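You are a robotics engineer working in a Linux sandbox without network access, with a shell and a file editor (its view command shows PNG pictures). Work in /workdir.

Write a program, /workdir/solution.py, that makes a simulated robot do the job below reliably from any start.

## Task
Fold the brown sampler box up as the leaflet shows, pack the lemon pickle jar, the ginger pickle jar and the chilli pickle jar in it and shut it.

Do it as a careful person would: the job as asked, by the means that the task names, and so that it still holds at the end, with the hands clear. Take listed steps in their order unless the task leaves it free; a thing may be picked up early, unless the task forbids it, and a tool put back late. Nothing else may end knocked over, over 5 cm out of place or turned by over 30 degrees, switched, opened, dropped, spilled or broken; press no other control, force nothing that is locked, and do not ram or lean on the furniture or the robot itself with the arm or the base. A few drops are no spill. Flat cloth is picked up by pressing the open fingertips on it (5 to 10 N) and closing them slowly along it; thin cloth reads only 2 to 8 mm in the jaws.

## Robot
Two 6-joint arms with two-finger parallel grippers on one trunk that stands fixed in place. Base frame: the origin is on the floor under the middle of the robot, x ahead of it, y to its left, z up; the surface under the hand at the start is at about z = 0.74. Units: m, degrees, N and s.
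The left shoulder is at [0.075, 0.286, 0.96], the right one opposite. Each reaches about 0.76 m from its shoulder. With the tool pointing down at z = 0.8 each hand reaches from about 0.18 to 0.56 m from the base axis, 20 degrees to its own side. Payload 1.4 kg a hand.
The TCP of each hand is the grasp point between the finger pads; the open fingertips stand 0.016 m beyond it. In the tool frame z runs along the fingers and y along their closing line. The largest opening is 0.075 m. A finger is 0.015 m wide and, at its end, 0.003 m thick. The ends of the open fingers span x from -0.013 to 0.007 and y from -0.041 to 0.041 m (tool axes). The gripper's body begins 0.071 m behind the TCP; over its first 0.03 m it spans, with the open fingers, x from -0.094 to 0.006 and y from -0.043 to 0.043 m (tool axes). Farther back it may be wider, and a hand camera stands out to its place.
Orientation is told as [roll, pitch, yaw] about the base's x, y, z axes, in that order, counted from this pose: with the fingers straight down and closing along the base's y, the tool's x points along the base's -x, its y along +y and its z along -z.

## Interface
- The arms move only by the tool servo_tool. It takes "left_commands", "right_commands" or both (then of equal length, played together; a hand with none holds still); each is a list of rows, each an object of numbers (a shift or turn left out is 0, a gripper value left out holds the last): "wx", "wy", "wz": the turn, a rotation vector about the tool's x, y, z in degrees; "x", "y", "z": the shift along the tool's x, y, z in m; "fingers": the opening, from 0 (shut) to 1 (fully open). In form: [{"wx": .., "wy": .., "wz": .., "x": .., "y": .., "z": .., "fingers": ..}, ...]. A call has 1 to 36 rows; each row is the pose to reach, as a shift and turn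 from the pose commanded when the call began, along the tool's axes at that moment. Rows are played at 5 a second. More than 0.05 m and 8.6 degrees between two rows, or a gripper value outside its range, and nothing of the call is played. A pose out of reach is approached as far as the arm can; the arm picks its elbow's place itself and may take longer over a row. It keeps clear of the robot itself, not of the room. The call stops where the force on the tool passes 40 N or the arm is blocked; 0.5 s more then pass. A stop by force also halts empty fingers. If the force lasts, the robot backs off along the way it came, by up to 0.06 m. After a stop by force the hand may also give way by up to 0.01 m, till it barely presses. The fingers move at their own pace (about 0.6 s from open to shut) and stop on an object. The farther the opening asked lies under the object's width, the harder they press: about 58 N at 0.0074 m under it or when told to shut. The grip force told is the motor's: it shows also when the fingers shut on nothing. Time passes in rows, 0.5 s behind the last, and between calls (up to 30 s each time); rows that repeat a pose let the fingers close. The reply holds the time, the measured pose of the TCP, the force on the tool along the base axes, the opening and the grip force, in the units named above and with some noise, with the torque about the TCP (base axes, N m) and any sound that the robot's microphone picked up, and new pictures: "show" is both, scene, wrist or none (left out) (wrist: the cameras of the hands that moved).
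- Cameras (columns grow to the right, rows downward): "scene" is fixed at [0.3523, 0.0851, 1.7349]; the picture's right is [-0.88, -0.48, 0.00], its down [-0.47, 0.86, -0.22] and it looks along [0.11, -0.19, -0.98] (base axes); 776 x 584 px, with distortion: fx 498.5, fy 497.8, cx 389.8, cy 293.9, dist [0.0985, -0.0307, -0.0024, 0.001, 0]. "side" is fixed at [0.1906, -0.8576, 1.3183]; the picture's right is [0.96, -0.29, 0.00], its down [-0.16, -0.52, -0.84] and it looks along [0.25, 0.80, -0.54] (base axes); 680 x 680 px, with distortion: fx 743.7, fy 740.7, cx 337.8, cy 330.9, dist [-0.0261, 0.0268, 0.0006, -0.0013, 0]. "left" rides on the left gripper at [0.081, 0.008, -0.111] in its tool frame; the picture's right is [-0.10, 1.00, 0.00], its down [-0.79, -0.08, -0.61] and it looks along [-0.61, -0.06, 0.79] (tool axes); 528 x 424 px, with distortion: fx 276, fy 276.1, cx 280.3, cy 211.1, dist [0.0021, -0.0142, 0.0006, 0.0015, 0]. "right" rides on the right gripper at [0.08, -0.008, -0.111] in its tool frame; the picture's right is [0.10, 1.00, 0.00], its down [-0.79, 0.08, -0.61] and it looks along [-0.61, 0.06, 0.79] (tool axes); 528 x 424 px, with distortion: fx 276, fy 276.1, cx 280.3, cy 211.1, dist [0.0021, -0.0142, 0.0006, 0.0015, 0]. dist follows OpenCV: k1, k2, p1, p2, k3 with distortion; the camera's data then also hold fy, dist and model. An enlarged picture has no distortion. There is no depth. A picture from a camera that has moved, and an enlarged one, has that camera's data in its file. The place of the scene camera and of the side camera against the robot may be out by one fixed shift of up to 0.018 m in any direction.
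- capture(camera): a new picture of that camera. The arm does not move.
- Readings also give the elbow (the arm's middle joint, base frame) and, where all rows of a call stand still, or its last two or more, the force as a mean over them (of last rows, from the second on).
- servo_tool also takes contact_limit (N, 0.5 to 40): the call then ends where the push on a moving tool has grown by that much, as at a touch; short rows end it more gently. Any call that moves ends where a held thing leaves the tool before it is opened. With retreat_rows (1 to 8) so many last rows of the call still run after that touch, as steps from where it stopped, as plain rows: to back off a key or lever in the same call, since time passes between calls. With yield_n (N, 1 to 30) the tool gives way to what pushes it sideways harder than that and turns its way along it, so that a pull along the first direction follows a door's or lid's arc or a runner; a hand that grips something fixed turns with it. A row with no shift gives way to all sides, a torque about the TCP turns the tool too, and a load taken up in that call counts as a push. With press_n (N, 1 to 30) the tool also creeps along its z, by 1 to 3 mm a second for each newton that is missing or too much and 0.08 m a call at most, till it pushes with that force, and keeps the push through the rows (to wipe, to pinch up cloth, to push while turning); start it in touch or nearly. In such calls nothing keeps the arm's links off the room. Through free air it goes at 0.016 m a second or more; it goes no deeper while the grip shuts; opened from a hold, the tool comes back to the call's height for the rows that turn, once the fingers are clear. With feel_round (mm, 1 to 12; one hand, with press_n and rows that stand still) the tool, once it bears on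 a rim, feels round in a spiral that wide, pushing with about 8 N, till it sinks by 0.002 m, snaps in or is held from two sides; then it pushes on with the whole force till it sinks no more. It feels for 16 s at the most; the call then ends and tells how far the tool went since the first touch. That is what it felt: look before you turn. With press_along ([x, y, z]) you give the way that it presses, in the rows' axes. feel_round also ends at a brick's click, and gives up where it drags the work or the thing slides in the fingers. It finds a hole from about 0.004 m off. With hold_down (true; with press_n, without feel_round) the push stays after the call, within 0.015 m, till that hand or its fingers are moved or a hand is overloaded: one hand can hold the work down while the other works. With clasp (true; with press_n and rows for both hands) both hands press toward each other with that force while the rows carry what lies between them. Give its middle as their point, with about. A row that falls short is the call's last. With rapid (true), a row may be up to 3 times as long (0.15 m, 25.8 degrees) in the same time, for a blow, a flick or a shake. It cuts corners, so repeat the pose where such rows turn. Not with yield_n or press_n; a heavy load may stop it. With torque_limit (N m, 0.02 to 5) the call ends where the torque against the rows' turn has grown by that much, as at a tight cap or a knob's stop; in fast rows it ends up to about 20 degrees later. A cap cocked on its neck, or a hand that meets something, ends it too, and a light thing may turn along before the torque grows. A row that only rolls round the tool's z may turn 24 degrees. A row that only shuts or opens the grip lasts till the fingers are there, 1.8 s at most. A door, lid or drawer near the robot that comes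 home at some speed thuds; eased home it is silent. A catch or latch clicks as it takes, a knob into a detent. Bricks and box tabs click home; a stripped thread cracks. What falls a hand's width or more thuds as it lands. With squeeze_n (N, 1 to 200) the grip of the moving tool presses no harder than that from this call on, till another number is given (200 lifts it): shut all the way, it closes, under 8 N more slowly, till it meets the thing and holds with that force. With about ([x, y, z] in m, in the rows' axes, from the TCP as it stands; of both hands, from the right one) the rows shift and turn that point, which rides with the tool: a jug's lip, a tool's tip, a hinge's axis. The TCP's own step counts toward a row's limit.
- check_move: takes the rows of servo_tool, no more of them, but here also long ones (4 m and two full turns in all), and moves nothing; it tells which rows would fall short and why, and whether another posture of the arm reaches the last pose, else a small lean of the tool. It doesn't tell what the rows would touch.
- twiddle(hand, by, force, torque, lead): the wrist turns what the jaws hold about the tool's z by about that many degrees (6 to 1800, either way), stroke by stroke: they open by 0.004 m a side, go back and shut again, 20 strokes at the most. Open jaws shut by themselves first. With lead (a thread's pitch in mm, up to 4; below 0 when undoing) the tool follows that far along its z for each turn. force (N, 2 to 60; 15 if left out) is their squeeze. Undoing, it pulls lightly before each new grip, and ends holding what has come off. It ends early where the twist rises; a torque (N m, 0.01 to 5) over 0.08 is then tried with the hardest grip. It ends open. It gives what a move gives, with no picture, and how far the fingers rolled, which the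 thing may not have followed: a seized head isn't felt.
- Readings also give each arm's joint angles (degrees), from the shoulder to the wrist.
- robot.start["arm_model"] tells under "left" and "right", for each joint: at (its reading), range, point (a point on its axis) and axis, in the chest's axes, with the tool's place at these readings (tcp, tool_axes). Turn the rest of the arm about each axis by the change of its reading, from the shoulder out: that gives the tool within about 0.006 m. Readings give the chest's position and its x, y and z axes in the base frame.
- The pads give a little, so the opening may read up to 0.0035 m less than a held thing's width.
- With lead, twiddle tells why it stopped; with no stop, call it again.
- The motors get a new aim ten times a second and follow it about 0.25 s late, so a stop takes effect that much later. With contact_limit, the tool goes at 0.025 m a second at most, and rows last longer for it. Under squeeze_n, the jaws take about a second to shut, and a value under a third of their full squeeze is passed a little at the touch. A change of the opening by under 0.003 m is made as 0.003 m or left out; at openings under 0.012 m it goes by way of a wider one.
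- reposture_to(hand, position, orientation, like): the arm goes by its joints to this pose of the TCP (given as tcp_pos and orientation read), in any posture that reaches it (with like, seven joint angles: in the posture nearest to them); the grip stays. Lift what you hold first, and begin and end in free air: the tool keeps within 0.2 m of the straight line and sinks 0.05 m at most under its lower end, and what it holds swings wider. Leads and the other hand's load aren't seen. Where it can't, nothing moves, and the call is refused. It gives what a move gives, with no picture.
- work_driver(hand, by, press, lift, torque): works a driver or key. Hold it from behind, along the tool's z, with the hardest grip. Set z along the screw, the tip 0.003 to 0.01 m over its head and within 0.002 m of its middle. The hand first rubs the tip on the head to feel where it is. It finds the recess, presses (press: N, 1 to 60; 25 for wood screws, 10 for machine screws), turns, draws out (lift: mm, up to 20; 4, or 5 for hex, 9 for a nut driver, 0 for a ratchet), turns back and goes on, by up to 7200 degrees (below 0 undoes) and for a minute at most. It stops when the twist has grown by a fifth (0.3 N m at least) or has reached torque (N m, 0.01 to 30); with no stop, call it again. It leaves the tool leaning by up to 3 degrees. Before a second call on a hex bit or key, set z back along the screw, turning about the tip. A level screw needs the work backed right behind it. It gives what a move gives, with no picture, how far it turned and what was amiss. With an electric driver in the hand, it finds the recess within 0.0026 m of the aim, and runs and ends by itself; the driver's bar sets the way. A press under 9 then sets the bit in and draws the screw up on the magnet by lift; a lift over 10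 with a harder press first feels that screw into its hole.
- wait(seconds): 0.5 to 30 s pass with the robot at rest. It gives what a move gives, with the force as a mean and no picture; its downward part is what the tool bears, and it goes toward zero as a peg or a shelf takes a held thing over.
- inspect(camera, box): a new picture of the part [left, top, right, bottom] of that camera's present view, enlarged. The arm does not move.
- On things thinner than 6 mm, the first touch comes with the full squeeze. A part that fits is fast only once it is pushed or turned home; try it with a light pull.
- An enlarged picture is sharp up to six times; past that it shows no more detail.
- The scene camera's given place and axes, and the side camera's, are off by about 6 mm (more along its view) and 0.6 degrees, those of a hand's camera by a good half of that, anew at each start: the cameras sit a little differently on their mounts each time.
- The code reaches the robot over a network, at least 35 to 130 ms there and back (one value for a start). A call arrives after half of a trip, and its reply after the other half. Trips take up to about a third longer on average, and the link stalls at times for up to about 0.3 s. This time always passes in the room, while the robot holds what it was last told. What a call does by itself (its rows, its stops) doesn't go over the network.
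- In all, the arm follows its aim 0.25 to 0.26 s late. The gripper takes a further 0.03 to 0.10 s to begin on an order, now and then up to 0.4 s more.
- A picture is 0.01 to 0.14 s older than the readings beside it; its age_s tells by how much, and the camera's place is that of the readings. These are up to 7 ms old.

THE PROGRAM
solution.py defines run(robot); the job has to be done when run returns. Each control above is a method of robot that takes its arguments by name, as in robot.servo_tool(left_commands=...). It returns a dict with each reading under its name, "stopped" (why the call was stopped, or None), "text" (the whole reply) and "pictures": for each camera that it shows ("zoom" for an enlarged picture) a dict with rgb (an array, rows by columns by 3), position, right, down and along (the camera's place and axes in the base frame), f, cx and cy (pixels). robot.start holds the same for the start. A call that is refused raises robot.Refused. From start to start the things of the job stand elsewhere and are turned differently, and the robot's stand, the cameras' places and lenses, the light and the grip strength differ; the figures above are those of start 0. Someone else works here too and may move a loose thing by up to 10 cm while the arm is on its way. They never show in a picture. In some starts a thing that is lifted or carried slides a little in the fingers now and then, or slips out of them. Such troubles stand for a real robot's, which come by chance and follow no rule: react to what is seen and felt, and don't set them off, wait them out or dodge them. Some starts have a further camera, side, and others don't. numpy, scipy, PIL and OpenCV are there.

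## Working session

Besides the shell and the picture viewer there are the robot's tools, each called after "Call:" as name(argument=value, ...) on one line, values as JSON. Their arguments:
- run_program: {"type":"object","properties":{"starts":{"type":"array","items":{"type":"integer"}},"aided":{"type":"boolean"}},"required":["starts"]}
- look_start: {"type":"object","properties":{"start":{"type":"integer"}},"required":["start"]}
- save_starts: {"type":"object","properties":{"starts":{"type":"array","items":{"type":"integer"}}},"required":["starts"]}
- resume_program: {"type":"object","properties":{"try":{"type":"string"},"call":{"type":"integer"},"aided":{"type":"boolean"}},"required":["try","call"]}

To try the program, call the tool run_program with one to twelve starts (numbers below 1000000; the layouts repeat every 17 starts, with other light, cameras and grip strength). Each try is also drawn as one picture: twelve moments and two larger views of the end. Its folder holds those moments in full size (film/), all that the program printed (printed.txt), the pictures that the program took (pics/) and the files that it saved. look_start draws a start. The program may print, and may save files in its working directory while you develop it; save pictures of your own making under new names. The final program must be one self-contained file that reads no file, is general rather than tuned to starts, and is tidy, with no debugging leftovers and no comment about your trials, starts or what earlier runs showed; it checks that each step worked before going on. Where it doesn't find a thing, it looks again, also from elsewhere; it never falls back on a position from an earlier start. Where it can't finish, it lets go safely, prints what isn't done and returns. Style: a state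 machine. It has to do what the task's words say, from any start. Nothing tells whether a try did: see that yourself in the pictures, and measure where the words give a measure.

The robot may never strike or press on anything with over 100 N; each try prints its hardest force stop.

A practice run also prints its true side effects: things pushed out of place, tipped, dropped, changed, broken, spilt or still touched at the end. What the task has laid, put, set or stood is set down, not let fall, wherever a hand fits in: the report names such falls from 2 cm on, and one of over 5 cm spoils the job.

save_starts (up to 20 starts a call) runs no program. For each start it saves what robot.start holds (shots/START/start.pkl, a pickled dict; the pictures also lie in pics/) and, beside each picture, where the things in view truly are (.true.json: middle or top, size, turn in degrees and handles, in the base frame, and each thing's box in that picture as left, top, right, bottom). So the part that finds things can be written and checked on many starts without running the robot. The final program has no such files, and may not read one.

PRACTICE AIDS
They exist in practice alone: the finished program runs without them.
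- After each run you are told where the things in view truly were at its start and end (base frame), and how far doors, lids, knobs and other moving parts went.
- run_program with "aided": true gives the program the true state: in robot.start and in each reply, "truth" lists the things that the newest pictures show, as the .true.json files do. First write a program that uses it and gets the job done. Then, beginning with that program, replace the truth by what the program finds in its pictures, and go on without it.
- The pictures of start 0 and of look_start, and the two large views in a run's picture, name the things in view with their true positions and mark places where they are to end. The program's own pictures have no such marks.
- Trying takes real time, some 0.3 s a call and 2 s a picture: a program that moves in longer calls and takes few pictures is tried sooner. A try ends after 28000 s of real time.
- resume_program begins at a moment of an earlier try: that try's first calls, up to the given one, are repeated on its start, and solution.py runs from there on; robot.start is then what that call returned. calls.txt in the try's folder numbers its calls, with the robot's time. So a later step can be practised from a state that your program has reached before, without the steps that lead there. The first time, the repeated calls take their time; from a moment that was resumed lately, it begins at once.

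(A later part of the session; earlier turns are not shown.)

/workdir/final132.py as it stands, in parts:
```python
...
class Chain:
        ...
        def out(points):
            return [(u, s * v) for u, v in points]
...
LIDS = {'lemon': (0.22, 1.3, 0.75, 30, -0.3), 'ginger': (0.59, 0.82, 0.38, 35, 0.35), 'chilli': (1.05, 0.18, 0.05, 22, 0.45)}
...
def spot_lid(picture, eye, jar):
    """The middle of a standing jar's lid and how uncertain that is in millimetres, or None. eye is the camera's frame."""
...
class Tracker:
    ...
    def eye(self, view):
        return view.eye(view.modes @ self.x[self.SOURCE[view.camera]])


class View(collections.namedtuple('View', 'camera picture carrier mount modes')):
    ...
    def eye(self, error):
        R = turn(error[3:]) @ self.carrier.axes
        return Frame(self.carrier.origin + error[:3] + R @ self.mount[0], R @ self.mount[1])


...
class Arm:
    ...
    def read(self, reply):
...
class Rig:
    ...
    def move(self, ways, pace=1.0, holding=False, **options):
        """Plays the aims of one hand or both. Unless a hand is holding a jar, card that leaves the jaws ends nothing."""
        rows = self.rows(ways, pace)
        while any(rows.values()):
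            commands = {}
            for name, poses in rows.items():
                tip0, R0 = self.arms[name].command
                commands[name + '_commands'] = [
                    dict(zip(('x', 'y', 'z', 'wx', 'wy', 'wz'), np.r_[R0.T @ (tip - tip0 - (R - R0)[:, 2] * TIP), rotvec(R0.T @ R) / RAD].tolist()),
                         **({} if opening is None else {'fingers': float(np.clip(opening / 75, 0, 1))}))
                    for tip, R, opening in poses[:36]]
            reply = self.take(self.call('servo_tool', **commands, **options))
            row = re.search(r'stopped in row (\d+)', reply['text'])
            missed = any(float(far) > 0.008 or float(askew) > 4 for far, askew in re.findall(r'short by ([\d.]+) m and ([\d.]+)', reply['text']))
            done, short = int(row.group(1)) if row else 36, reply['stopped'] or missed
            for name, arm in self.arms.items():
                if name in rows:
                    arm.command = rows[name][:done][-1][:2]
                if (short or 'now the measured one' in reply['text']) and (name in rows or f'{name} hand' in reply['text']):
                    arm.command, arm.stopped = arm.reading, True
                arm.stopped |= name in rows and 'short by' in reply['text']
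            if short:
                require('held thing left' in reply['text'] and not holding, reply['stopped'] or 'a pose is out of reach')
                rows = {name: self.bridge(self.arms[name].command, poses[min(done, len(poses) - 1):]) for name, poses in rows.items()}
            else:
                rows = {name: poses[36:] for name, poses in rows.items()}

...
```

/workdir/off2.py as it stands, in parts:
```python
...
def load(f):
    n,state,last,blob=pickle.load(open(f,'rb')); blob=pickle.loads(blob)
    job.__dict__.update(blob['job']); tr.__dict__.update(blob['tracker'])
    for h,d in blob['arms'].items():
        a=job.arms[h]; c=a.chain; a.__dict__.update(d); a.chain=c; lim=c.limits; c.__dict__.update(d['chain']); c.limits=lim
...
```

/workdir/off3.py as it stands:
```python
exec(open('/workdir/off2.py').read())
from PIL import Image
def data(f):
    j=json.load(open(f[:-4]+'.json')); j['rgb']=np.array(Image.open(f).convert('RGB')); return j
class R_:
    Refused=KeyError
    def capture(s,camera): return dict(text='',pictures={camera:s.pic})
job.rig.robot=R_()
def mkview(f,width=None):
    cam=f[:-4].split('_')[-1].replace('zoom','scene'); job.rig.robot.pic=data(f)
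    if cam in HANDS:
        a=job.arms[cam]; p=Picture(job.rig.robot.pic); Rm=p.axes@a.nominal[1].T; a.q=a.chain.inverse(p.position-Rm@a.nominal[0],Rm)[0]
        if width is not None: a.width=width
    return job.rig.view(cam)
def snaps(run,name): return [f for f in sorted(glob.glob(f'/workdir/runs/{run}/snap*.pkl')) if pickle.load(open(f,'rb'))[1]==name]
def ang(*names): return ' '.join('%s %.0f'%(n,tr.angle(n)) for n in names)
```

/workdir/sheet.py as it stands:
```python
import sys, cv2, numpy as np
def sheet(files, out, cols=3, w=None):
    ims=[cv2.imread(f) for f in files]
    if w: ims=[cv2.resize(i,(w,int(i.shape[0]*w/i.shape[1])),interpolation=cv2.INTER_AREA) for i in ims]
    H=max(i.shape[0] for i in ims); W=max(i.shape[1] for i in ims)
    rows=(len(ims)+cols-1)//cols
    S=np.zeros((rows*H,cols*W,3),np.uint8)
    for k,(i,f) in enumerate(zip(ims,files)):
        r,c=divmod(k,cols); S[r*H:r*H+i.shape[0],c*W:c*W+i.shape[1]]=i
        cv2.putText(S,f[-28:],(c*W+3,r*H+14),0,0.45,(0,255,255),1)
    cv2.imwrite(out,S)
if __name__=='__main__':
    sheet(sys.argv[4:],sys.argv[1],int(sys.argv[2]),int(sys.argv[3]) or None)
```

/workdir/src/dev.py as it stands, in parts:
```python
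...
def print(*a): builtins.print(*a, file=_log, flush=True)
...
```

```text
truly, at the end (base frame, m): brown sampler box middle [0.395, -0.029, 0.741], turned 166.0 degrees; lemon pickle jar middle [0.374, -0.077, 0.763], turned 118.0 degrees; brown sampler box inside top [0.394, -0.03, 0.743], turned 166.0 degrees; ginger pickle jar middle [0.391, -0.026, 0.765], turned 163.0 degrees; chilli pickle jar middle [0.446, -0.015, 0.763], turned -82.0 degrees; brown sampler box lid flap middle [0.342, -0.243, 0.9], turned to 68.4 degrees (shut 90.0, open 0.0); leaflet middle [0.487, -0.485, 0.873], turned -126.0 degrees; brown sampler box lid middle [0.351, -0.206, 0.818], turned to 40.7 degrees (shut 90.0, open 0.0); brown sampler box right lid wing middle [0.281, -0.175, 0.832], turned to 94.7 degrees (shut 90.0, open 0.0); brown sampler box left lid wing middle [0.427, -0.211, 0.832], turned to 94.9 degrees (shut 90.0, open 0.0); brown sampler box wall top middle [0.415, 0.052, 0.791], turned to 77.6 degrees (shut 90.0, open 0.0); brown sampler box front wall middle [0.416, 0.056, 0.766], turned to 89.6 degrees (shut 90.0, open 0.0); brown sampler box inner wall middle [0.414, 0.049, 0.768], turned to 101.4 degrees (shut 90.0, open 0.0); brown sampler box right side middle [0.315, -0.009, 0.766], turned to 88.8 degrees (shut 90.0, open 0.0); brown sampler box left front ear middle [0.466, 0.04, 0.767], turned to 89.6 degrees (shut 90.0, open 0.0); brown sampler box back wall middle [0.368, -0.136, 0.747], turned to 12.8 degrees (shut 90.0, open 0.0)
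truly, parts that move: brown sampler box left side turns from 90 (shut) to 0 (open) degrees: 0 at the start, 0 to 144.1 on the way, 88.8 at the end; brown sampler box back wall turns from 90 (shut) to 0 (open) degrees: -0 at the start, -1.7 to 28.7 on the way, 12.8 at the end; brown sampler box right side turns from 90 (shut) to 0 (open) degrees: 0 at the start, 0 to 143.5 on the way, 88.8 at the end; brown sampler box left back ear turns from 90 (shut) to 0 (open) degrees: 0 at the start, -18 to 91.8 on the way, 89.5 at the end; brown sampler box front wall turns from 90 (shut) to 0 (open) degrees: -0 at the start, -0 to 90.4 on the way, 89.6 at the end; brown sampler box right back ear turns from 90 (shut) to 0 (open) degrees: 0 at the start, -16.5 to 110.1 on the way, 88.8 at the end; brown sampler box right front ear turns from 90 (shut) to 0 (open) degrees: -0 at the start, -16 to 89.9 on the way, 89.6 at the end; brown sampler box left front ear turns from 90 (shut) to 0 (open) degrees: -0 at the start, -17.7 to 90.8 on the way, 89.6 at the end
roll_front: stopped in row 2 (left hand): the arm was blocked; the commanded pose is now the measured one
clear_table: there is no way to stand the ginger jar up
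clear_table: there is no way to stand the ginger jar up
clear_table: there is no way to stand the ginger jar up
clear_table: there is no way to stand the ginger jar up
clear_table: there is no way to stand the ginger jar up
Not done: ginger jar, flap in the tray, shut lid

start 271: the program ran to its end; ended at 848 s after 379 calls; force stops 1, the hardest at 40 N; side effects: none; picture: runs/132_start271/film.png
truly, at the start (base frame, m): brown sampler box middle [0.338, -0.038, 0.741], turned 142.0 degrees; lemon pickle jar middle [0.453, 0.157, 0.76], turned 134.0 degrees; brown sampler box inside top [0.337, -0.039, 0.743], turned 142.0 degrees; ginger pickle jar middle [0.55, 0.144, 0.76], turned -141.0 degrees; chilli pickle jar middle [0.661, 0.144, 0.76], turned -177.0 degrees; brown sampler box back wall middle [0.269, -0.125, 0.741], turned to -0.0 degrees (shut 90.0, open 0.0); brown sampler box left back ear middle [0.353, -0.19, 0.741], turned to 0.0 degrees (shut 90.0, open 0.0); brown sampler box right front ear middle [0.325, 0.116, 0.741], turned to -0.0 degrees (shut 90.0, open 0.0); brown sampler box left side middle [0.421, -0.103, 0.741], turned to 0.0 degrees (shut 90.0, open 0.0); brown sampler box inner wall middle [0.441, 0.093, 0.741], turned to 0.0 degrees (shut 90.0, open 0.0); brown sampler box wall top middle [0.424, 0.072, 0.741], turned to -0.0 degrees (shut 90.0, open 0.0); brown sampler box right back ear middle [0.186, -0.059, 0.741], turned to 0.0 degrees (shut 90.0, open 0.0); brown sampler box lid middle [0.203, -0.208, 0.741], turned to 0.0 degrees (shut 90.0, open 0.0); brown sampler box front wall middle [0.407, 0.05, 0.741], turned to -0.0 degrees (shut 90.0, open 0.0); brown sampler box right side middle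 [0.255, 0.028, 0.741], turned to 0.0 degrees (shut 90.0, open 0.0); brown sampler box left lid wing middle [0.277, -0.27, 0.741], turned to 0.0 degrees (shut 90.0, open 0.0)
truly, at the end (base frame, m): brown sampler box middle [0.401, -0.025, 0.741], turned 162.0 degrees; lemon pickle jar middle [0.392, -0.066, 0.763], turned 145.0 degrees; brown sampler box inside top [0.4, -0.027, 0.743], turned 162.0 degrees; chilli pickle jar middle [0.388, 0.006, 0.763], turned -171.0 degrees; brown sampler box right front ear middle [0.376, 0.07, 0.766], turned to 89.6 degrees (shut 90.0, open 0.0); brown sampler box wall top middle [0.426, 0.054, 0.791], turned to 76.9 degrees (shut 90.0, open 0.0); brown sampler box front wall middle [0.427, 0.057, 0.766], turned to 89.6 degrees (shut 90.0, open 0.0); brown sampler box inner wall middle [0.425, 0.05, 0.768], turned to 102.0 degrees (shut 90.0, open 0.0); brown sampler box lid flap middle [0.424, 0.046, 0.764], turned to 85.0 degrees (shut 90.0, open 0.0); brown sampler box right side middle [0.323, -0.001, 0.766], turned to 89.7 degrees (shut 90.0, open 0.0); brown sampler box right lid wing middle [0.325, -0.006, 0.768], turned to 87.9 degrees (shut 90.0, open 0.0); brown sampler box left front ear middle [0.476, 0.038, 0.766], turned to 89.6 degrees (shut 90.0, open 0.0); brown sampler box lid middle [0.399, -0.032, 0.787], turned to 94.7 degrees (shut 90.0, open 0.0); leaflet middle [0.598, -0.318, 0.873], turned -144.0 degrees; brown sampler box back wall middle [0.374, -0.109, 0.766], turned to 87.6 degrees (shut 90.0, open 0.0); brown sampler box right back ear middle [0.324, -0.088, 0.766], turned to 89.4 degrees (shut 90.0, open 0.0)
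truly, parts that move: brown sampler box back wall turns from 90 (shut) to 0 (open) degrees: -0 at the start, -1.6 to 90.6 on the way, 87.6 at the end; brown sampler box left back ear turns from 90 (shut) to 0 (open) degrees: 0 at the start, -18.8 to 91.7 on the way, 89.6 at the end; brown sampler box right front ear turns from 90 (shut) to 0 (open) degrees: -0 at the start, -16.2 to 90.4 on the way, 89.6 at the end; brown sampler box left side turns from 90 (shut) to 0 (open) degrees: 0 at the start, 0 to 144.3 on the way, 89.7 at the end; brown sampler box inner wall turns from 90 (shut) to 0 (open) degrees: 0 at the start, -0.1 to 109.5 on the way, 102 at the end; brown sampler box wall top turns from 90 (shut) to 0 (open) degrees: -0 at the start, -0.4 to 80 on the way, 76.9 at the end; brown sampler box right back ear turns from 90 (shut) to 0 (open) degrees: 0 at the start, -16.6 to 93.6 on the way, 89.4 at the end; brown sampler box lid turns from 90 (shut) to 0 (open) degrees: 0 at the start, -2.9 to 94.7 on the way, 94.7 at the end
claw_wall: stopped in row 5 (right hand): the force on the tool passed its limit at 40 N (the readings are from after the stop); the commanded pose is now the measured one
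The box is folded, packed and shut.
```

View /workdir/runs/132_start262/film.png

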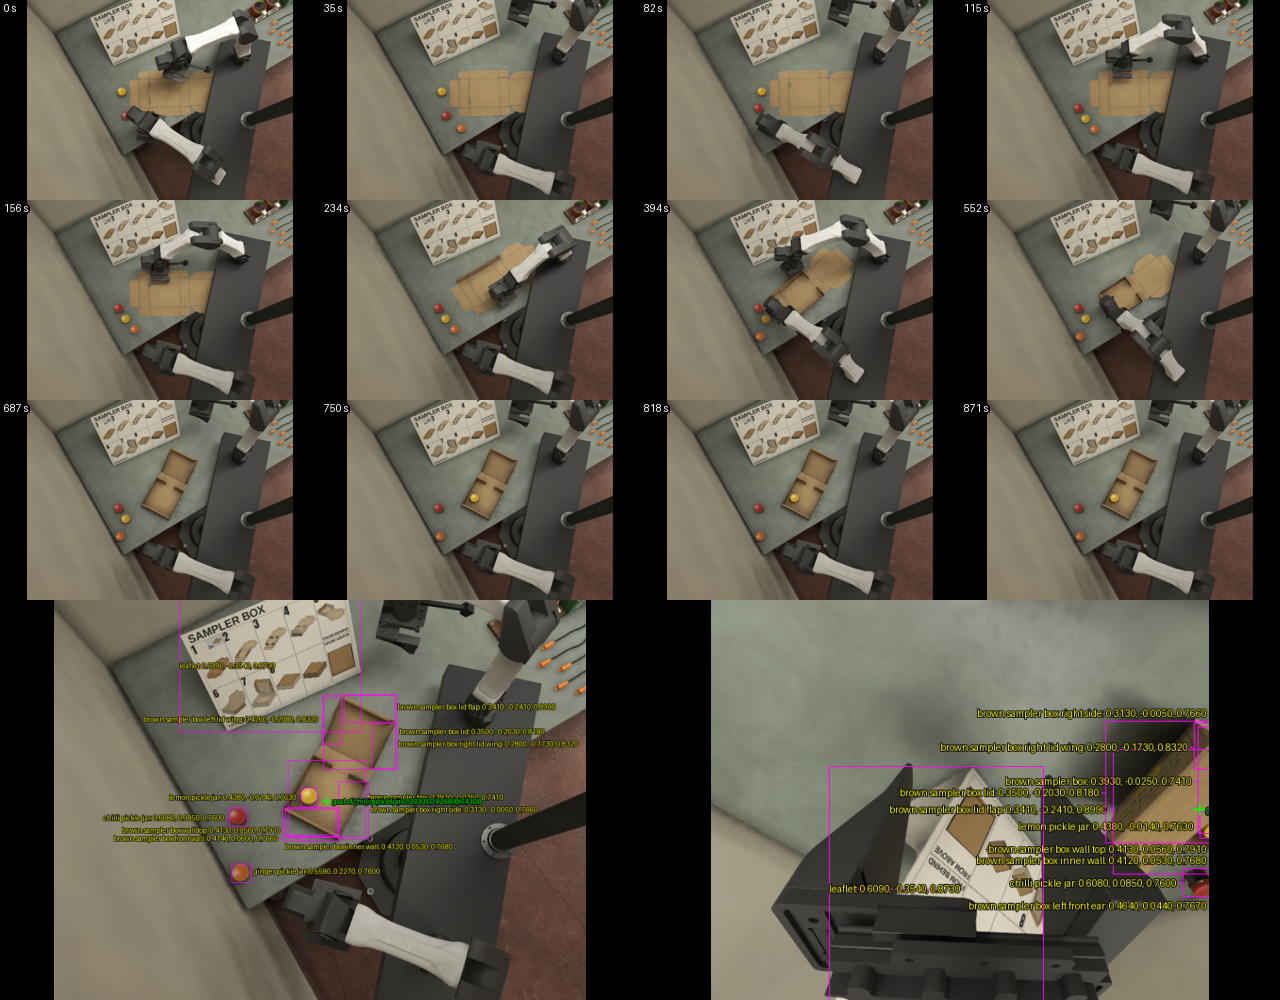

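```bash
cd /workdir; awk '/# ---- jars/,0' src/m4_hands.py; sed -n 400,430p src/m3_rig.py
```

```text
    # ---- jars

    def packed(self, jar):
        return np.abs(self.tracker.box.local(self.tracker.jar(jar))[:2]).max() < 68

    def jars_near(self, points, distance):
        return [jar for jar in LIDS if not self.packed(jar) and points.query(self.tracker.jar(jar)[:2])[0] < distance]

    def notice_moved_jars(self, view):
        for jar in self.found - self.done - self.upset:
            seen = spot_lid(view.picture, self.tracker.eye(view), jar)
            if seen and seen[1] < CLEAR_LID and np.linalg.norm((seen[0] - self.tracker.jar(jar))[:2]) > 0.025:
                self.tracker.put_jar(jar, seen[0], 10)

    def sight_fallen(self, view, jar):
        if lies := spot_fallen(view.picture, self.tracker.eye(view), jar):
            self.tracker.put_jar(jar, lies[0], 5)
            self.fallen[jar] = lies[1]

    def see_jars(self, camera, early=False):
        """Tells the jars that a camera shows. Those that may have been upset are also looked for on their sides."""
        view = self.rig.view(camera)
        (self.tracker.calibrate if early else self.tracker.observe)(view)
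        for jar in self.upset - set(self.fallen):
            self.sight_fallen(view, jar)
        seen = {jar for jar in LIDS if jar in self.fallen or self.tracker.sight(view, jar)}
        self.found |= seen
        return seen

    def look_out(self, hand, place):
        """Brings the hand's camera to where it has this place in view, and tells the jars that it sees."""
        def viewpoint(height):
            back = max(distance - 0.57, 0.01, (height + 0.03) * math.tan((pitch + 12) * RAD) - 0.11)
            return Aim(place + rot(UP, azimuth) @ (-back, 0, height), facing(azimuth, pitch), 75)

        azimuth, distance, planner = self.arms[hand].radial(place), self.arms[hand].distance(place), self.planner(hand, 75)
        pitch = np.clip((distance - 0.38) * 160, 10, 30)
        self.travel(hand, max(map(viewpoint, (0.11, 0.15, 0.19, 0.23)), key=lambda aim: min(planner.rate([aim], ignore=('arm', 'elbow')), 18)))
        return self.see_jars(hand)

    def find_jars(self, wanted):
        """Looks for jars with the fixed camera, and then with the hands: first where they were last seen."""
        missing = set(wanted) - self.see_jars('scene')
        last_seen = [(min(HANDS, key=lambda hand: self.arms[hand].distance(place)), *place[:2])
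                     for place in map(self.tracker.jar, sorted(missing & self.found))]
        for hand, x, y in last_seen + LOOKOUTS:
            if missing:
                missing -= self.look_out(hand, np.array([x, y, TABLE]))
                self.rest(hand)
        self.upset |= missing
        require(not missing, 'not to be seen: the jar of ' + ' and '.join(sorted(missing)))
        self.depth = max([self.depth] + [self.tracker.jar(jar)[:2].sum() + 0.035 for jar in wanted])

    def jar_aim(self, hand, place, grip, swing, opening=68):
        """The fingertips astride a jar; the flatter the hand, the higher, so that its camera clears the table."""
        (c, s), azimuth = cs(grip[0]), self.arms[hand].radial(place) + swing
        height = np.clip(23 + 90 * s - 138 * c, 11, 34)
        return Aim(place + rot(UP, azimuth) @ (grip[1], 0, height) / 1000, facing(azimuth, grip[0]), opening)

    def grasps(self, jar):
        """Ways to take a jar, the best first: merit, hand, grip and swing."""
        place, options = self.tracker.jar(jar), []
        for hand in HANDS:
            planner = self.planner(hand, 68, jar)
            for (rank, grip), swing in itertools.product(enumerate(GRIPS), (0, 25, -25)):
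                aim = self.jar_aim(hand, place, grip, swing)
                room = planner.rate([self.above(aim), aim], ignore=('table', 'arm'))
                if room > -5:
                    options.append((min(room, 12) - 2.2 * rank - 0.1 * abs(swing) + 3 * (hand == 'left'), hand, grip, swing))
        return sorted(options, reverse=True)

    @staticmethod
    def above(aim):
        return raised(withdrawn(aim, 30), 55 - 30 * -aim.R[2, 2])

    def plan_move(self, jar, targets, least=0):
        """The best way to bring a jar to one of the targets (places, with the hand's azimuth there or None)."""
        for _, hand, grip, swing in self.grasps(jar):
            planner = self.planner(hand, 56, jar)
            for place, azimuth in targets:
                if self.arms[hand].distance(place) < 0.51 + grip[0] / 250:
                    for to in (0, 25, -25) if azimuth is None else (azimuth - self.arms[hand].radial(place),):
                        aim = self.jar_aim(hand, place, grip, to)
                        if planner.rate([aim, raised(aim, 66)], ignore=('table', 'arm')) > least:
                            return Move(hand, grip, swing, place, to)
        return None

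    def look_at_jar(self, hand, jar):
        """Looks at a jar with the hand that is to move it; tells whether it stands where it was seen before."""
        place = self.tracker.jar(jar)
        self.rest(HANDS[1 - HANDS.index(hand)])
        if jar not in self.look_out(hand, place):
            self.rest(hand)
            self.find_jars([jar])
            return False
        return np.linalg.norm(self.tracker.jar(jar) - place) < 0.02 and jar not in self.fallen

    def pick(self, jar, move):
        """Grips a jar as planned; tells whether it did, which it does not if the jar turns out to stand elsewhere."""
        hand = move.hand
        if not self.look_at_jar(hand, jar):
            return False
        place = self.tracker.jar(jar)
        above = self.above(self.jar_aim(hand, place, move.grip, move.swing, 75))
        self.travel(hand, above)
        self.tracker.put_jar(jar, place, 10)
        if jar not in self.see_jars(hand) and self.look_at_jar(hand, jar):
            self.travel(hand, above)
        if np.linalg.norm(self.tracker.jar(jar) - place) > 0.02 or jar in self.fallen:
            return False
        self.grip_jar(hand, jar, self.jar_aim(hand, self.tracker.jar(jar), move.grip, move.swing))
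        return True

    def grip_jar(self, hand, jar, aim):
        self.upset.add(jar)
        self.picked = aim.tip, aim.R
        self.go(hand, [self.above(aim), withdrawn(aim, 15), aim], pace=0.5)
        self.pinch(hand, aim, 38, 47, f'the {jar} jar')

    def release_jar(self, hand, jar, aim, place, lid_azimuth=None):
        """Lowers a jar until it stands, or lies with its lid facing this way, lets it go and looks at it."""
        self.go(hand, [raised(aim, z) for z in (12, 5, 1, -1, -1)], pace=0.6, holding=True)
        require(self.arms[hand].width > 38, f'the {jar} jar slipped out of the jaws')
        self.tracker.put_jar(jar, place, 4)
        if lid_azimuth is not None:
            self.fallen[jar] = lid_azimuth
        aim = aim._replace(opening=54)
        self.go(hand, [aim] * 3 + [raised(aim, 25), raised(withdrawn(aim, 15), 70)])
        self.see_jars(hand)
        self.upset -= {jar} - set(self.fallen)

    def set_down(self, jar, move, pocket=None):
        """Carries a gripped jar upright, no higher than it must, and stands it at the planned place or in a pocket of the box."""
        def between(k, height):
            swing = move.swing + (move.last_swing - move.swing) * k
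            return raised(self.jar_aim(hand, begin + (move.place - begin) * k, move.grip, swing, 0), height)

        hand, begin, shares = move.hand, self.tracker.jar(jar), np.linspace(0, 1, 15)
        planner, aims, height = self.planner(hand, 46, jar, 0.024), [], 15
        for k, then in zip(shares, shares[1:]):
            height = next((h for h in (15, 54) if h >= height and planner.rate([between(then, h)], ignore=('table', 'wall', 'elbow')) > 11), 68)
            aims += [between(k, height)]
        self.go(hand, aims + [between(1, height)], pace=0.5, holding=True)
        if pocket:
            self.tracker.loosen(1)
            self.locate('scene', hand)
            move = move._replace(place=self.tracker.box.point(pocket))
            self.go(hand, [between(1, height)] * 2, pace=0.6, holding=True)
        self.release_jar(hand, jar, between(1, 0), move.place)

    def plan_righting(self, jar, lid_azimuth):
        """Plans to turn a fallen jar so nearly upright that it stands, or else to lay it where that can be done.
        Gives the hand, its aims from the grip to the release, the jar's place there, and its lid's azimuth if it still lies."""
        def holding(hand, x, y, swing, pitch, height=22):
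            R = facing(self.arms[hand].radial(np.array([x, y, 0])) + swing, pitch)
            return Aim(np.array([x, y, TABLE + height / 1000]) + R[:, 2] * 0.008, R, 0)

        @functools.cache
        def fits(hand, *at):
            return planners[hand].rate([holding(hand, *at), self.above(holding(hand, *at))], ignore=('arm', 'elbow')) > -1

        def ways(hand, x, y, azimuth, pitch, last_pitch):
            swing = round((azimuth - self.arms[hand].radial(np.array([x, y, 0])) + 180) % 360 - 180)
            if fits(hand, x, y, swing, pitch):
                ends = ((*spot[:2], to, last_pitch) for spot in spots[hand] for to in (0, 30, -30, 60, -60, 90, -90, 115, -115))
                yield from (((x, y, swing, pitch), end) for end in itertools.islice((end for end in ends if fits(hand, *end)), 12))

        def turns(x, y, azimuth):
            for pitches, hand, flip in itertools.product(RIGHTING, HANDS, (0, 1)):
                c, s = cs(90 - pitches[1] + pitches[0])
                for first, last in ways(hand, x, y, azimuth + 180 * flip, pitches[flip], pitches[1 - flip]):
                    yield hand, (*first, 22), (*last, 20 * c + 22 * s), None

        def shifts(x, y, azimuth):
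            for pitch, hand, offset in itertools.product((25, 35, 45, 55), HANDS, (0, 180, 90, -90)):
                for first, last in ways(hand, x, y, azimuth + offset, pitch, pitch):
                    after = self.arms[hand].radial(np.r_[last[:2], 0]) + last[2] - offset
                    if any(turns(*last[:2], after)):
                        yield hand, (*first, 22), (*last, 22), after

        planners, lies = {hand: self.planner(hand, 62, jar) for hand in HANDS}, (*self.tracker.jar(jar)[:2], lid_azimuth)
        free = self.free_spots(jar, self.swept(self.box_place()), 0.3)
        spots = {hand: sorted(free, key=self.arms[hand].distance)[:24:3] for hand in HANDS}
        for hand, first, last, after in itertools.chain(itertools.islice(turns(*lies), 40), itertools.islice(shifts(*lies), 40)):
            course = [holding(hand, *at) for at in np.linspace(first, last, 12)]
            for height in (25, 75):
                aims = [raised(aim, height) for aim in course]
                if self.planner(hand, 46, jar, 0.03).rate(aims, ignore=('arm', 'elbow')) > 2:
                    return hand, [course[0], *aims, course[-1]], last[:2], after
        raise Trouble(f'there is no way to stand the {jar} jar up')

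    def stand_jar(self, jar):
        """Takes a fallen jar, turns it upright in the air and stands it on the table."""
        self.rest_both()
        self.sight_fallen(self.rig.view('scene', self.tracker.jar(jar), 0.12), jar)
        hand, (grip, *aims, last), place, after = self.plan_righting(jar, self.fallen.pop(jar))
        self.travel(hand, self.above(grip)._replace(opening=68))
        self.grip_jar(hand, jar, grip._replace(opening=68))
        self.go(hand, aims, pace=0.5, holding=True)
        self.release_jar(hand, jar, last, place, after)

    def nudging(self, hand, jar, beyond, pushed):
        """The shut fingers on their side, at arm's length, with their straight edge against a jar that they have pushed this far."""
        shoulder, place, side = self.arms[hand].chain.points[0], self.tracker.jar(jar), 1 if hand == 'right' else -1
        distance = self.arms[hand].distance(place)
        axes = rot(UP, self.arms[hand].radial(place) + side * (pushed - 28) / 1000 / distance / RAD)
        tip = np.r_[shoulder[:2], TABLE + 0.021] + axes[:, 0] * (distance + beyond / 1000)
        return Aim(tip, frame(axes @ way(-19), axes[:, 1] * side), 0)

    def nudge_jar(self, jar):
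        """Pushes a jar that is too far off for a grip sideways, towards the other arm."""
        ways = []
        for hand in HANDS:
            self.look_at_jar(hand, jar)
        for hand, beyond, far in itertools.product(HANDS, range(16, -5, -2), (60, 40, 25)):
            aims = [self.nudging(hand, jar, beyond, pushed) for pushed in (-18, 20, far)]
            room = self.planner(hand, 0, jar).rate(aims + [raised(aims[0], 45)], ignore=('table', 'arm', 'elbow'))
            if room > 0:
                ways.append((min(room, 15) / 2 + beyond + far / 10, hand, beyond, far))
        require(ways, f'the {jar} jar is out of reach')
        _, hand, beyond, far = max(ways)
        aims = [self.nudging(hand, jar, beyond, pushed) for pushed in [-18] * 2 + steps(-18, far, 4) + [far - 16] * 2]
        self.rest(HANDS[1 - HANDS.index(hand)])
        self.travel(hand, raised(aims[0], 45))
        self.upset.add(jar)
        self.go(hand, [raised(aims[0], 15)] + aims + [raised(aims[-1], 45)], pace=0.5)
        self.tracker.put_jar(jar, aims[-3].tip + aims[-3].R[:, 0] * 0.028, 15)

    def elbow_room(self, jar, place):
        return min(np.linalg.norm(place - self.tracker.jar(other)) for other in LIDS if other != jar)

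    def free_spots(self, jar, keep_clear, least_depth):
        """Places on the table within easy reach that keep clear of these points and of the other jars."""
        spots = [np.array([(a + b) / 2, (a - b) / 2, TABLE]) for a in np.arange(self.depth, least_depth, -0.02) for b in np.arange(0.33, 0.68, 0.02)]
        return [spot for spot in spots if keep_clear.query(spot[:2])[0] > 0.038 and self.elbow_room(jar, spot) > 0.052
                and min(arm.distance(spot) for arm in self.arms.values()) < 0.645]

    def shift_jar(self, jar, keep_clear):
        """Stands a jar at the nearest free spot that has not been tried before."""
        def drawback(spot):
            tried = any(np.linalg.norm(spot - other) < 0.035 for other in self.tried)
            return np.linalg.norm(spot - self.tracker.jar(jar)) + 8 * max(0.075 - self.elbow_room(jar, spot), 0) + 0.15 * tried

        if jar in self.fallen:
            return self.stand_jar(jar)
        if not self.grasps(jar):
            return self.nudge_jar(jar)
        targets = [(spot, None) for spot in sorted(self.free_spots(jar, keep_clear, 0.5), key=drawback)[:30]]
        move = self.plan_move(jar, targets, 8) or self.plan_move(jar, targets)
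        require(move, f'there is no way to move the {jar} jar')
        if self.pick(jar, move):
            self.tried.append(move.place)
            self.set_down(jar, move)
class Planner:
    """Finds ways for an arm that keep clear of the room, the box, the jars and the other arm."""

    def __init__(self, rig, hand, jars, depth, opening, load=0):
        self.depth, self.leaflet = depth, rig.tracker.leaflet
        self.arm, self.opening, self.load, self.jars = rig.arms[hand], opening, load, np.reshape(list(jars), (-1, 3))
        other = rig.arms[HANDS[1 - HANDS.index(hand)]]
        centres, radii = other.balls(other.q[None], other.width)
        self.other = centres[0, radii > 0.0105], radii[radii > 0.0105] + 0.012
        self.card = cKDTree(rig.tracker.box.point(rig.tracker.surface()))

    def balls(self, Q, errors):
        C, r = self.arm.balls(Q, self.opening, errors)
        return (np.concatenate([C, C[:, [0, 13]].mean(1)[:, None]], 1), np.r_[r, self.load]) if self.load else (C, r)

    def gaps(self, Q, errors=None):
        """For each posture, the least gap to each kind of obstacle. The robot keeps clear of its own body by its readings."""
        C, r = self.balls(Q, errors)
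        true_and_read = np.array([C, self.balls(Q, np.zeros((len(Q), 6)))[0]])
        x, y, z = C.transpose(2, 0, 1)
        jar = np.hypot(np.maximum(np.linalg.norm(C[..., None, :2] - self.jars[:, :2], axis=-1) - 0.022, 0),
                       np.maximum(z - TABLE - 0.04, 0)[..., None]).min(2, initial=1)
        leaflet = (0.69 + 0.75 * (z - TABLE) - x + y) * 0.62
        if self.leaflet:
            across, _, before = standing(*self.leaflet).local(C).transpose(2, 0, 1)
            leaflet = np.max([before, np.abs(across) - LEAFLET[0] / 2], 0) / 1000 - 0.008
        gaps = dict(table=z - TABLE, wall=(self.depth + 0.07 - x - y) * 0.71, jar=jar, leaflet=np.maximum(leaflet, z - TABLE - 0.27),
                    chest=np.linalg.norm(true_and_read - np.clip(true_and_read, *CHEST), axis=-1).min(0) - 0.25 * r,
                    head=np.linalg.norm(C - np.clip(C, *HEAD), axis=-1),
                    card=np.minimum(self.card.query(C, distance_upper_bound=0.09)[0], 0.09) - HALF / 1000,
                    arm=(np.linalg.norm(C[:, :, None] - self.other[0], axis=-1) - self.other[1]).min(2))
```

```bash
cd /workdir && d=runs/132_start262; awk '$2>700 && $2<790' $d/calls.txt | tr '\n' ';' | sed 's/ s / /g; s/servo_tool/S/g; s/capture/C/g; s/inspect/I/g'; echo; python3 - <<'E'
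import glob,json,numpy as np
for f in sorted(glob.glob('/workdir/runs/132_start262/pics/*.json'))[-62:-25]:
    j=json.load(open(f))
    if 'left' in f or 'right' in f: print(f.split('/')[-1],np.round(j['position'],3),np.round(j['along'],2),j.get('time'))
    else: print(f.split('/')[-1],end=' ')
E
```

```text
311 702.3 S;312 702.4 I;313 702.4 C;314 704.0 S;315 706.0 S;316 707.9 S;317 708.0 C;318 712.1 S;319 712.2 I;320 712.6 C;321 717.0 S;322 717.7 reposture_to;323 717.8 C;324 721.5 S;325 722.7 S;326 723.4 S;327 724.4 S;328 726.8 S;329 727.6 reposture_to;330 727.6 I;331 731.3 S;332 731.4 C;333 731.5 I;334 735.2 S;335 740.1 S;336 740.8 reposture_to;337 740.9 C;338 741.0 I;339 747.4 S;340 748.2 reposture_to;341 748.2 C;342 748.9 I;343 749.5 C;344 753.5 S;345 754.2 reposture_to;346 754.3 C;347 758.2 S;348 759.4 S;349 760.2 S;350 761.1 S;351 763.6 S;352 764.4 reposture_to;353 764.4 I;354 768.1 S;355 768.2 C;356 768.2 I;357 771.8 S;358 776.7 S;359 776.7 C;360 776.8 I;361 782.6 S;362 782.6 C;363 783.1 I;364 783.5 C;365 787.1 S;366 787.9 reposture_to;367 787.9 C;
309_zoom.json 310_right.json [ 0.271 -0.246  1.05 ] [ 0.73 -0.05 -0.69] None
314_zoom.json 315_right.json [ 0.306 -0.306  1.042] [ 0.55  0.65 -0.52] None
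317_right.json [ 0.293 -0.24   1.06 ] [ 0.71 -0.07 -0.7 ] None
318_zoom.json 319_right.json [ 0.293 -0.24   1.06 ] [ 0.71 -0.07 -0.7 ] None
324_zoom.json 325_right.json [ 0.276 -0.247  1.062] [ 0.73 -0.05 -0.68] None
329_zoom.json 330_left.json [0.285 0.094 0.81 ] [ 0.91 -0.29 -0.3 ] None
332_right.json [ 0.167 -0.248  1.038] [ 0.94  0.09 -0.33] None
337_zoom.json 338_right.json [ 0.192 -0.136  1.025] [ 0.82 -0.37 -0.43] None
341_zoom.json 342_left.json [0.271 0.094 0.811] [ 0.91 -0.29 -0.31] None
345_zoom.json 346_scene.json 349_left.json [0.431 0.181 0.932] [ 0.82 -0.34 -0.47] None
351_left.json [0.435 0.179 0.892] [ 0.8  -0.34 -0.49] None
355_zoom.json 356_left.json [0.316 0.002 0.908] [ 0.86 -0.15 -0.49] None
360_left.json [0.312 0.001 0.922] [ 0.86 -0.14 -0.48] None
362_zoom.json 363_scene.json 366_left.json [0.39  0.252 1.033] [ 0.77 -0.2  -0.61] None
373_zoom.json 375_left.json [0.323 0.09  0.999] [ 0.58 -0.56 -0.59] None
376_zoom.json 380_right.json [ 0.329 -0.071  1.   ] [ 0.51  0.63 -0.59] None
381_zoom.json 384_scene.json 385_zoom.json 386_scene.json 389_left.json [0.389 0.25  1.033] [ 0.76 -0.18 -0.62] None
396_zoom.json 398_left.json [0.324 0.091 1.001] [ 0.58 -0.56 -0.59] None
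```

```bash
cd /workdir && sed -n 340,352p src/m3_rig.py; sed -n 444,472p src/m3_rig.py; d=runs/132_start262; python3 sheet.py v/a.png 3 500 $d/pics/363_scene.png $d/pics/366_left.png $d/pics/349_left.png; ls -d runs/12[0-9]_start* | awk -F start '{if ($2%17==7) print $0}'; cat t70.py | head -30
```

```text
        return [(tip + (end_tip - tip) * k, R @ turn(rotvec(R.T @ end_R) * k), opening) for k in (1 / 3, 2 / 3)] + poses

    def settle(self, hand):
        """Commands the pose of a hand in free air outright, where the pose that its rows count from is known only roughly."""
        arm = self.arms[hand]
        if arm.stopped or arm.astray > 0.004:
            tip, R = arm.command
            with contextlib.suppress(Trouble):
                self.take(self.call('reposture_to', hand=hand, position=(tip - R[:, 2] * TIP).tolist(), like=arm.joints.tolist(),
                                    orientation=Rotation.from_matrix(R @ DOWN).as_euler('xyz', degrees=True).tolist()))
                arm.stopped = False

    def call(self, control, **arguments):
    def route(self, goal):
        """Postures from the present one to the goal, and how badly they cut into half of the wanted gaps."""
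        chain, rng = self.arm.chain, np.random.default_rng(0)
        ends = np.array([self.arm.q, goal])
        end_tips, end_gaps, end_errors = chain.forward(ends)[0], self.gaps(ends), self.arm.errors(ends)

        def dense(vias, degrees):
            knots = [ends[0], *vias, ends[1]]
            return np.vstack([np.linspace(a, b, int(np.abs(b - a).max() / (degrees * RAD)) + 2)[1:] for a, b in zip(knots, knots[1:])])

        def cost(vias, wanted=0.03):
            Q = dense(vias, 2.5)
            travelled = np.linalg.norm(chain.forward(Q)[0][:, None] - end_tips, axis=2)
            short = sum(np.maximum(np.minimum(wanted, (end_gaps[kind] + 0.25 * travelled).min(1)) - 0.003 - gap, 0).sum()
                        for kind, gap in self.gaps(Q, np.linspace(*end_errors, len(Q))).items())
            return short * 3000 + len(Q), short

        low = np.maximum(chain.limits[:, 0] + 0.05, [-3, -3, Chain.ELBOW_EASY * RAD, -3, 0.25, -3])
        high = chain.limits[:, 1] - [0.05, 0.05, 0.1, 0.05, 0.25, 0.05]
        vias, best = [], cost([])
        for k in range(500 if best[1] > 0 else 0):
            fresh = k < 100 or not len(vias)
            around = np.linspace(*ends, 5)[1:4] if fresh else vias
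            trial = around + rng.normal(size=(3, 6)) * (0.08 if fresh else rng.choice([0.03, 0.12]))
            trial = np.clip(trial + rng.normal(size=6) * (0.35 if fresh else 0.04), low, high)
            if (result := cost(trial)) < best:
                vias, best = trial, result
            if k > 160 and best[1] < 0.001:
                break
exec(open('off2.py').read())
import time
lay=pickle.load(open('lay.pkl','rb')); leaf=pickle.load(open('leaf.pkl','rb'))
out=[]
def set_down(jar,move,pocket=None):
    out.append('%s>%s%d%s'%(jar[0],move.hand[0],move.grip[0],'P' if pocket else (move.place[:2]*1000).round().astype(int))); tr.put_jar(jar,move.place,1)
job.set_down=set_down; job.pick=lambda *a:True; job.rest_both=lambda:None; job.place_box=lambda:None
def find(w): job.depth=max([job.depth]+[tr.jar(j)[:2].sum()+.035 for j in w])
job.find_jars=find
def nudge(jar): out.append('NUDGE'+jar[0]); tr.put_jar(jar,tr.jar(jar)+(-.02,-.05,0),1)
job.nudge_jar=nudge
for i in map(int,sys.argv[1:]):
    t=time.time(); L=lay[i]; out.clear()
    for n in NAMES[1:]: tr.expect(n,0,1)
    mk(L['box']); job.found=set(LIDS); job.done=set(); job.tried=[]; job.stowed={}; job.depth=.7; tr.leaflet=leaf[i]
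    for n in LIDS: tr.put_jar(n,np.array(L['jars'][n]),1)
    try:
        k=0
        while job.clear_table()==job.clear_table and k<6: k+=1
        mk(job.shut_place,front=90,top=77,inner=102,near_wall=89,far_wall=89,near_front_ear=90,far_front_ear=90,near_back_ear=90,far_back_ear=90,back=15,lid=42,flap=68,near_wing=92,far_wing=92)
        job.done={p for _,ps in STEPS[:8] for p in ps}; out.append('|'); k=0
        while job.pack()==job.pack and k<9: k+=1
    except Trouble as e: out.append('TROUBLE '+str(e))
    print(i,'d%.2f'%job.depth,*out,'%.0fs'%(time.time()-t),flush=True)
```

View /workdir/v/a.png

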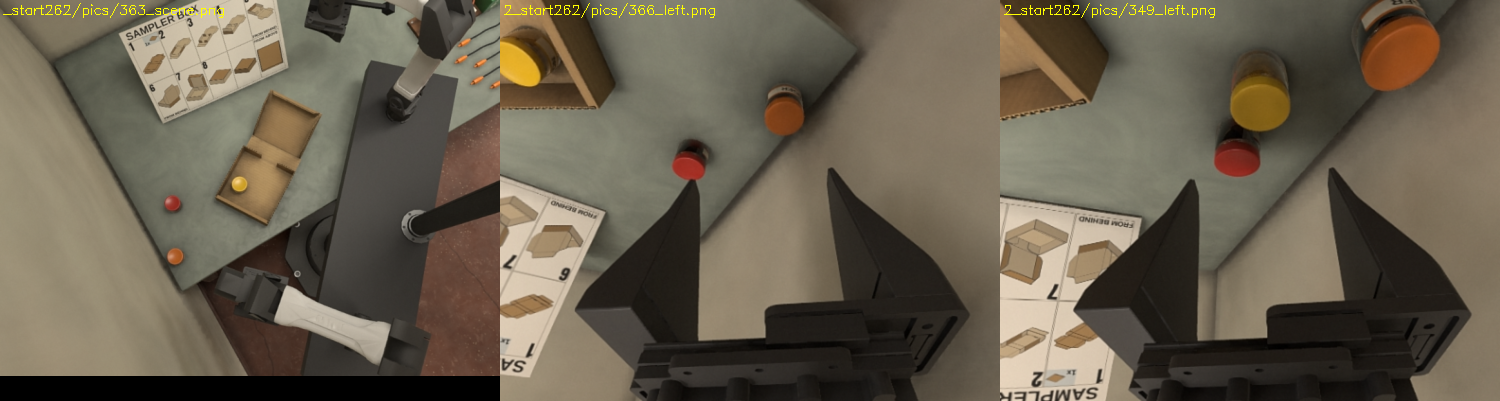

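```bash
cd /workdir && cat > t91.py <<'E'
exec(open('/workdir/off3.py').read())
load(snaps('130_start226','press_lid')[0])
for run in sys.argv[1:]:
    last=None
    for f in sorted(glob.glob(f'/workdir/runs/{run}/pics/*_scene.png')):
        v=mkview(f); eye=v.carrier.eye(np.zeros(6)) if False else tr.eye(v); out=[]
        for j in LIDS:
            s=spot_lid(v.picture,eye,j); out.append('%s'%((s[0][:2]*1000).round().astype(int) if s else None))
        print(f.split('/')[-1][:3],*out)
E
python3 t91.py 132_start262 | head -24; grep -n "depth" src/*.py | cut -c1-170; python3 - <<'E'
import pickle,numpy as np
lay=pickle.load(open('/workdir/lay.pkl','rb'))
print({i:round(max(sum(j[:2]) for j in lay[i]['jars'].values()),3) for i in range(17)})
E
ls shots/0 shots/0/pics
```

```text
000 [630   3] None [573 121]
003 [630   3] [478 168] [573 120]
004 [630   3] [478 168] [573 120]
019 [630   3] [478 168] [573 120]
024 [630   3] [478 168] [573 120]
067 [569 142] [510 182] [622  92]
095 [569 142] [510 183] [622  92]
346 [569 141] [572 236] [623  92]
363 [451  -4] [572 236] [622  92]
384 [451  -4] [572 236] [623  92]
386 [451  -4] [572 236] [622  92]
405 [451  -4] [572 236] [622  92]
407 [451  -4] [572 236] [623  92]
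427 [451  -4] [572 236] [622  92]
429 [451  -4] [572 236] [622  92]
450 [451  -4] [572 236] [622  92]
452 [451  -4] [572 236] [622  92]
src/m1_box.py:89:    def depths(self, Rs, ts, eye, targets):
src/m1_box.py:114:            k = self.depths(Rs, ts, eye, X + across * shift)
src/m1_box.py:118:        k = self.depths(Rs, ts, eye, X + across * 5)
src/m3_rig.py:403:    def __init__(self, rig, hand, jars, depth, opening, load=0):
src/m3_rig.py:404:        self.depth, self.leaflet = depth, rig.tracker.leaflet
src/m3_rig.py:426:        gaps = dict(table=z - TABLE, wall=(self.depth + 0.07 - x - y) * 0.71, jar=jar, leaflet=np.maximum(leaflet, z - TABLE - 0.27),
src/m4_hands.py:34:        self.depth, self.pinch_radius, self.tipped, self.picked = 0.70, 20, None, None
src/m4_hands.py:41:        return Planner(self.rig, hand, [self.tracker.jar(jar) for jar in LIDS if jar in self.found - {without}], self.depth, opening, load)
src/m4_hands.py:295:        self.depth = max([self.depth] + [self.tracker.jar(jar)[:2].sum() + 0.035 for jar in wanted])
src/m4_hands.py:475:    def free_spots(self, jar, keep_clear, least_depth):
src/m4_hands.py:477:        spots = [np.array([(a + b) / 2, (a - b) / 2, TABLE]) for a in np.arange(self.depth, least_depth, -0.02) for b in np.arange(0.33, 0.68, 0.02)]
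{0: 0.739, 1: 0.604, 2: 0.692, 3: 0.772, 4: 0.725, 5: 0.714, 6: 0.66, 7: 0.671, 8: 0.653, 9: 0.78, 10: 0.851, 11: 0.817, 12: 0.728, 13: 0.683, 14: 0.731, 15: 0.593, 16: 0.805}
shots/0:
pics
start.pkl

shots/0/pics:
000_left.json
000_left.png
000_left.true.json
000_right.json
000_right.png
000_right.true.json
000_scene.json
000_scene.png
000_scene.true.json
000_side.json
000_side.png
000_side.true.json
```

```bash
cd /workdir && d=runs/132_start270; ls $d/pics/*.png | tail -48 | xargs -n1 basename | tr '\n' ' '; awk '$2>770' $d/calls.txt | tr '\n' ';' | sed 's/ s / /g; s/servo_tool/S/g; s/capture/C/g; s/inspect/I/g; s/reposture_to/R/g'
```

```text
364_left.png 366_zoom.png 367_scene.png 369_left.png 371_left.png 375_zoom.png 376_left.png 380_left.png 382_zoom.png 383_scene.png 385_right.png 387_right.png 391_zoom.png 392_right.png 393_scene.png 397_right.png 399_zoom.png 400_scene.png 401_scene.png 402_zoom.png 403_zoom.png 405_left.png 406_zoom.png 409_right.png 410_zoom.png 412_scene.png 413_zoom.png 414_zoom.png 416_left.png 417_zoom.png 420_right.png 421_zoom.png 423_scene.png 424_zoom.png 425_zoom.png 427_left.png 428_zoom.png 431_right.png 432_zoom.png 434_scene.png 435_zoom.png 436_zoom.png 438_left.png 439_zoom.png 442_right.png 443_zoom.png 445_scene.png 446_zoom.png 308 770.1 I;309 771.0 C;310 776.7 S;311 777.5 R;312 777.6 C;313 783.0 S;314 783.1 C;315 784.8 S;316 786.6 S;317 791.1 S;318 791.2 I;319 791.4 C;320 793.2 S;321 795.2 S;322 797.0 S;323 797.1 C;324 800.8 S;325 800.9 I;326 801.5 C;327 807.9 S;328 808.0 C;329 809.6 S;330 809.7 C;331 811.4 S;332 813.0 S;333 817.3 S;334 817.4 I;335 817.5 C;336 819.2 S;337 821.2 S;338 823.1 S;339 823.1 C;340 827.3 S;341 827.4 I;342 828.0 C;343 836.4 S;344 836.5 C;345 840.3 S;346 840.4 C;347 842.0 S;348 843.7 S;349 847.9 S;350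 848.0 I;351 848.2 C;352 849.5 C;353 852.8 S;354 854.8 S;355 856.6 S;356 856.7 C;357 864.5 S;358 864.6 I;359 865.8 C;360 866.4 C;361 867.0 I;362 868.1 I;363 872.1 S;364 872.2 C;365 872.4 I;366 877.1 S;367 882.9 S;368 883.0 C;369 883.2 I;370 890.7 S;371 890.9 C;372 891.8 I;373 892.8 I;374 897.0 S;375 897.1 C;376 897.3 I;377 901.3 S;378 906.4 S;379 906.5 C;380 906.6 I;381 913.4 S;382 913.5 C;383 914.3 I;384 915.0 I;385 919.1 S;386 919.4 C;387 919.5 I;388 923.6 S;389 929.3 S;390 929.4 C;391 929.5 I;392 936.3 S;393 936.4 C;394 937.2 I;395 938.3 I;396 942.1 S;397 942.2 C;398 942.4 I;399 946.4 S;400 951.9 S;401 952.0 C;402 952.1 I;403 958.9 S;404 959.0 C;405 959.6 I;
```

```bash
cd /workdir && d=runs/132_start270/pics; python3 sheet.py v/a.png 4 400 $d/383_scene.png $d/385_right.png $d/387_right.png $d/391_zoom.png $d/392_right.png $d/393_scene.png $d/397_right.png $d/402_zoom.png
```

```text
(no output)
```

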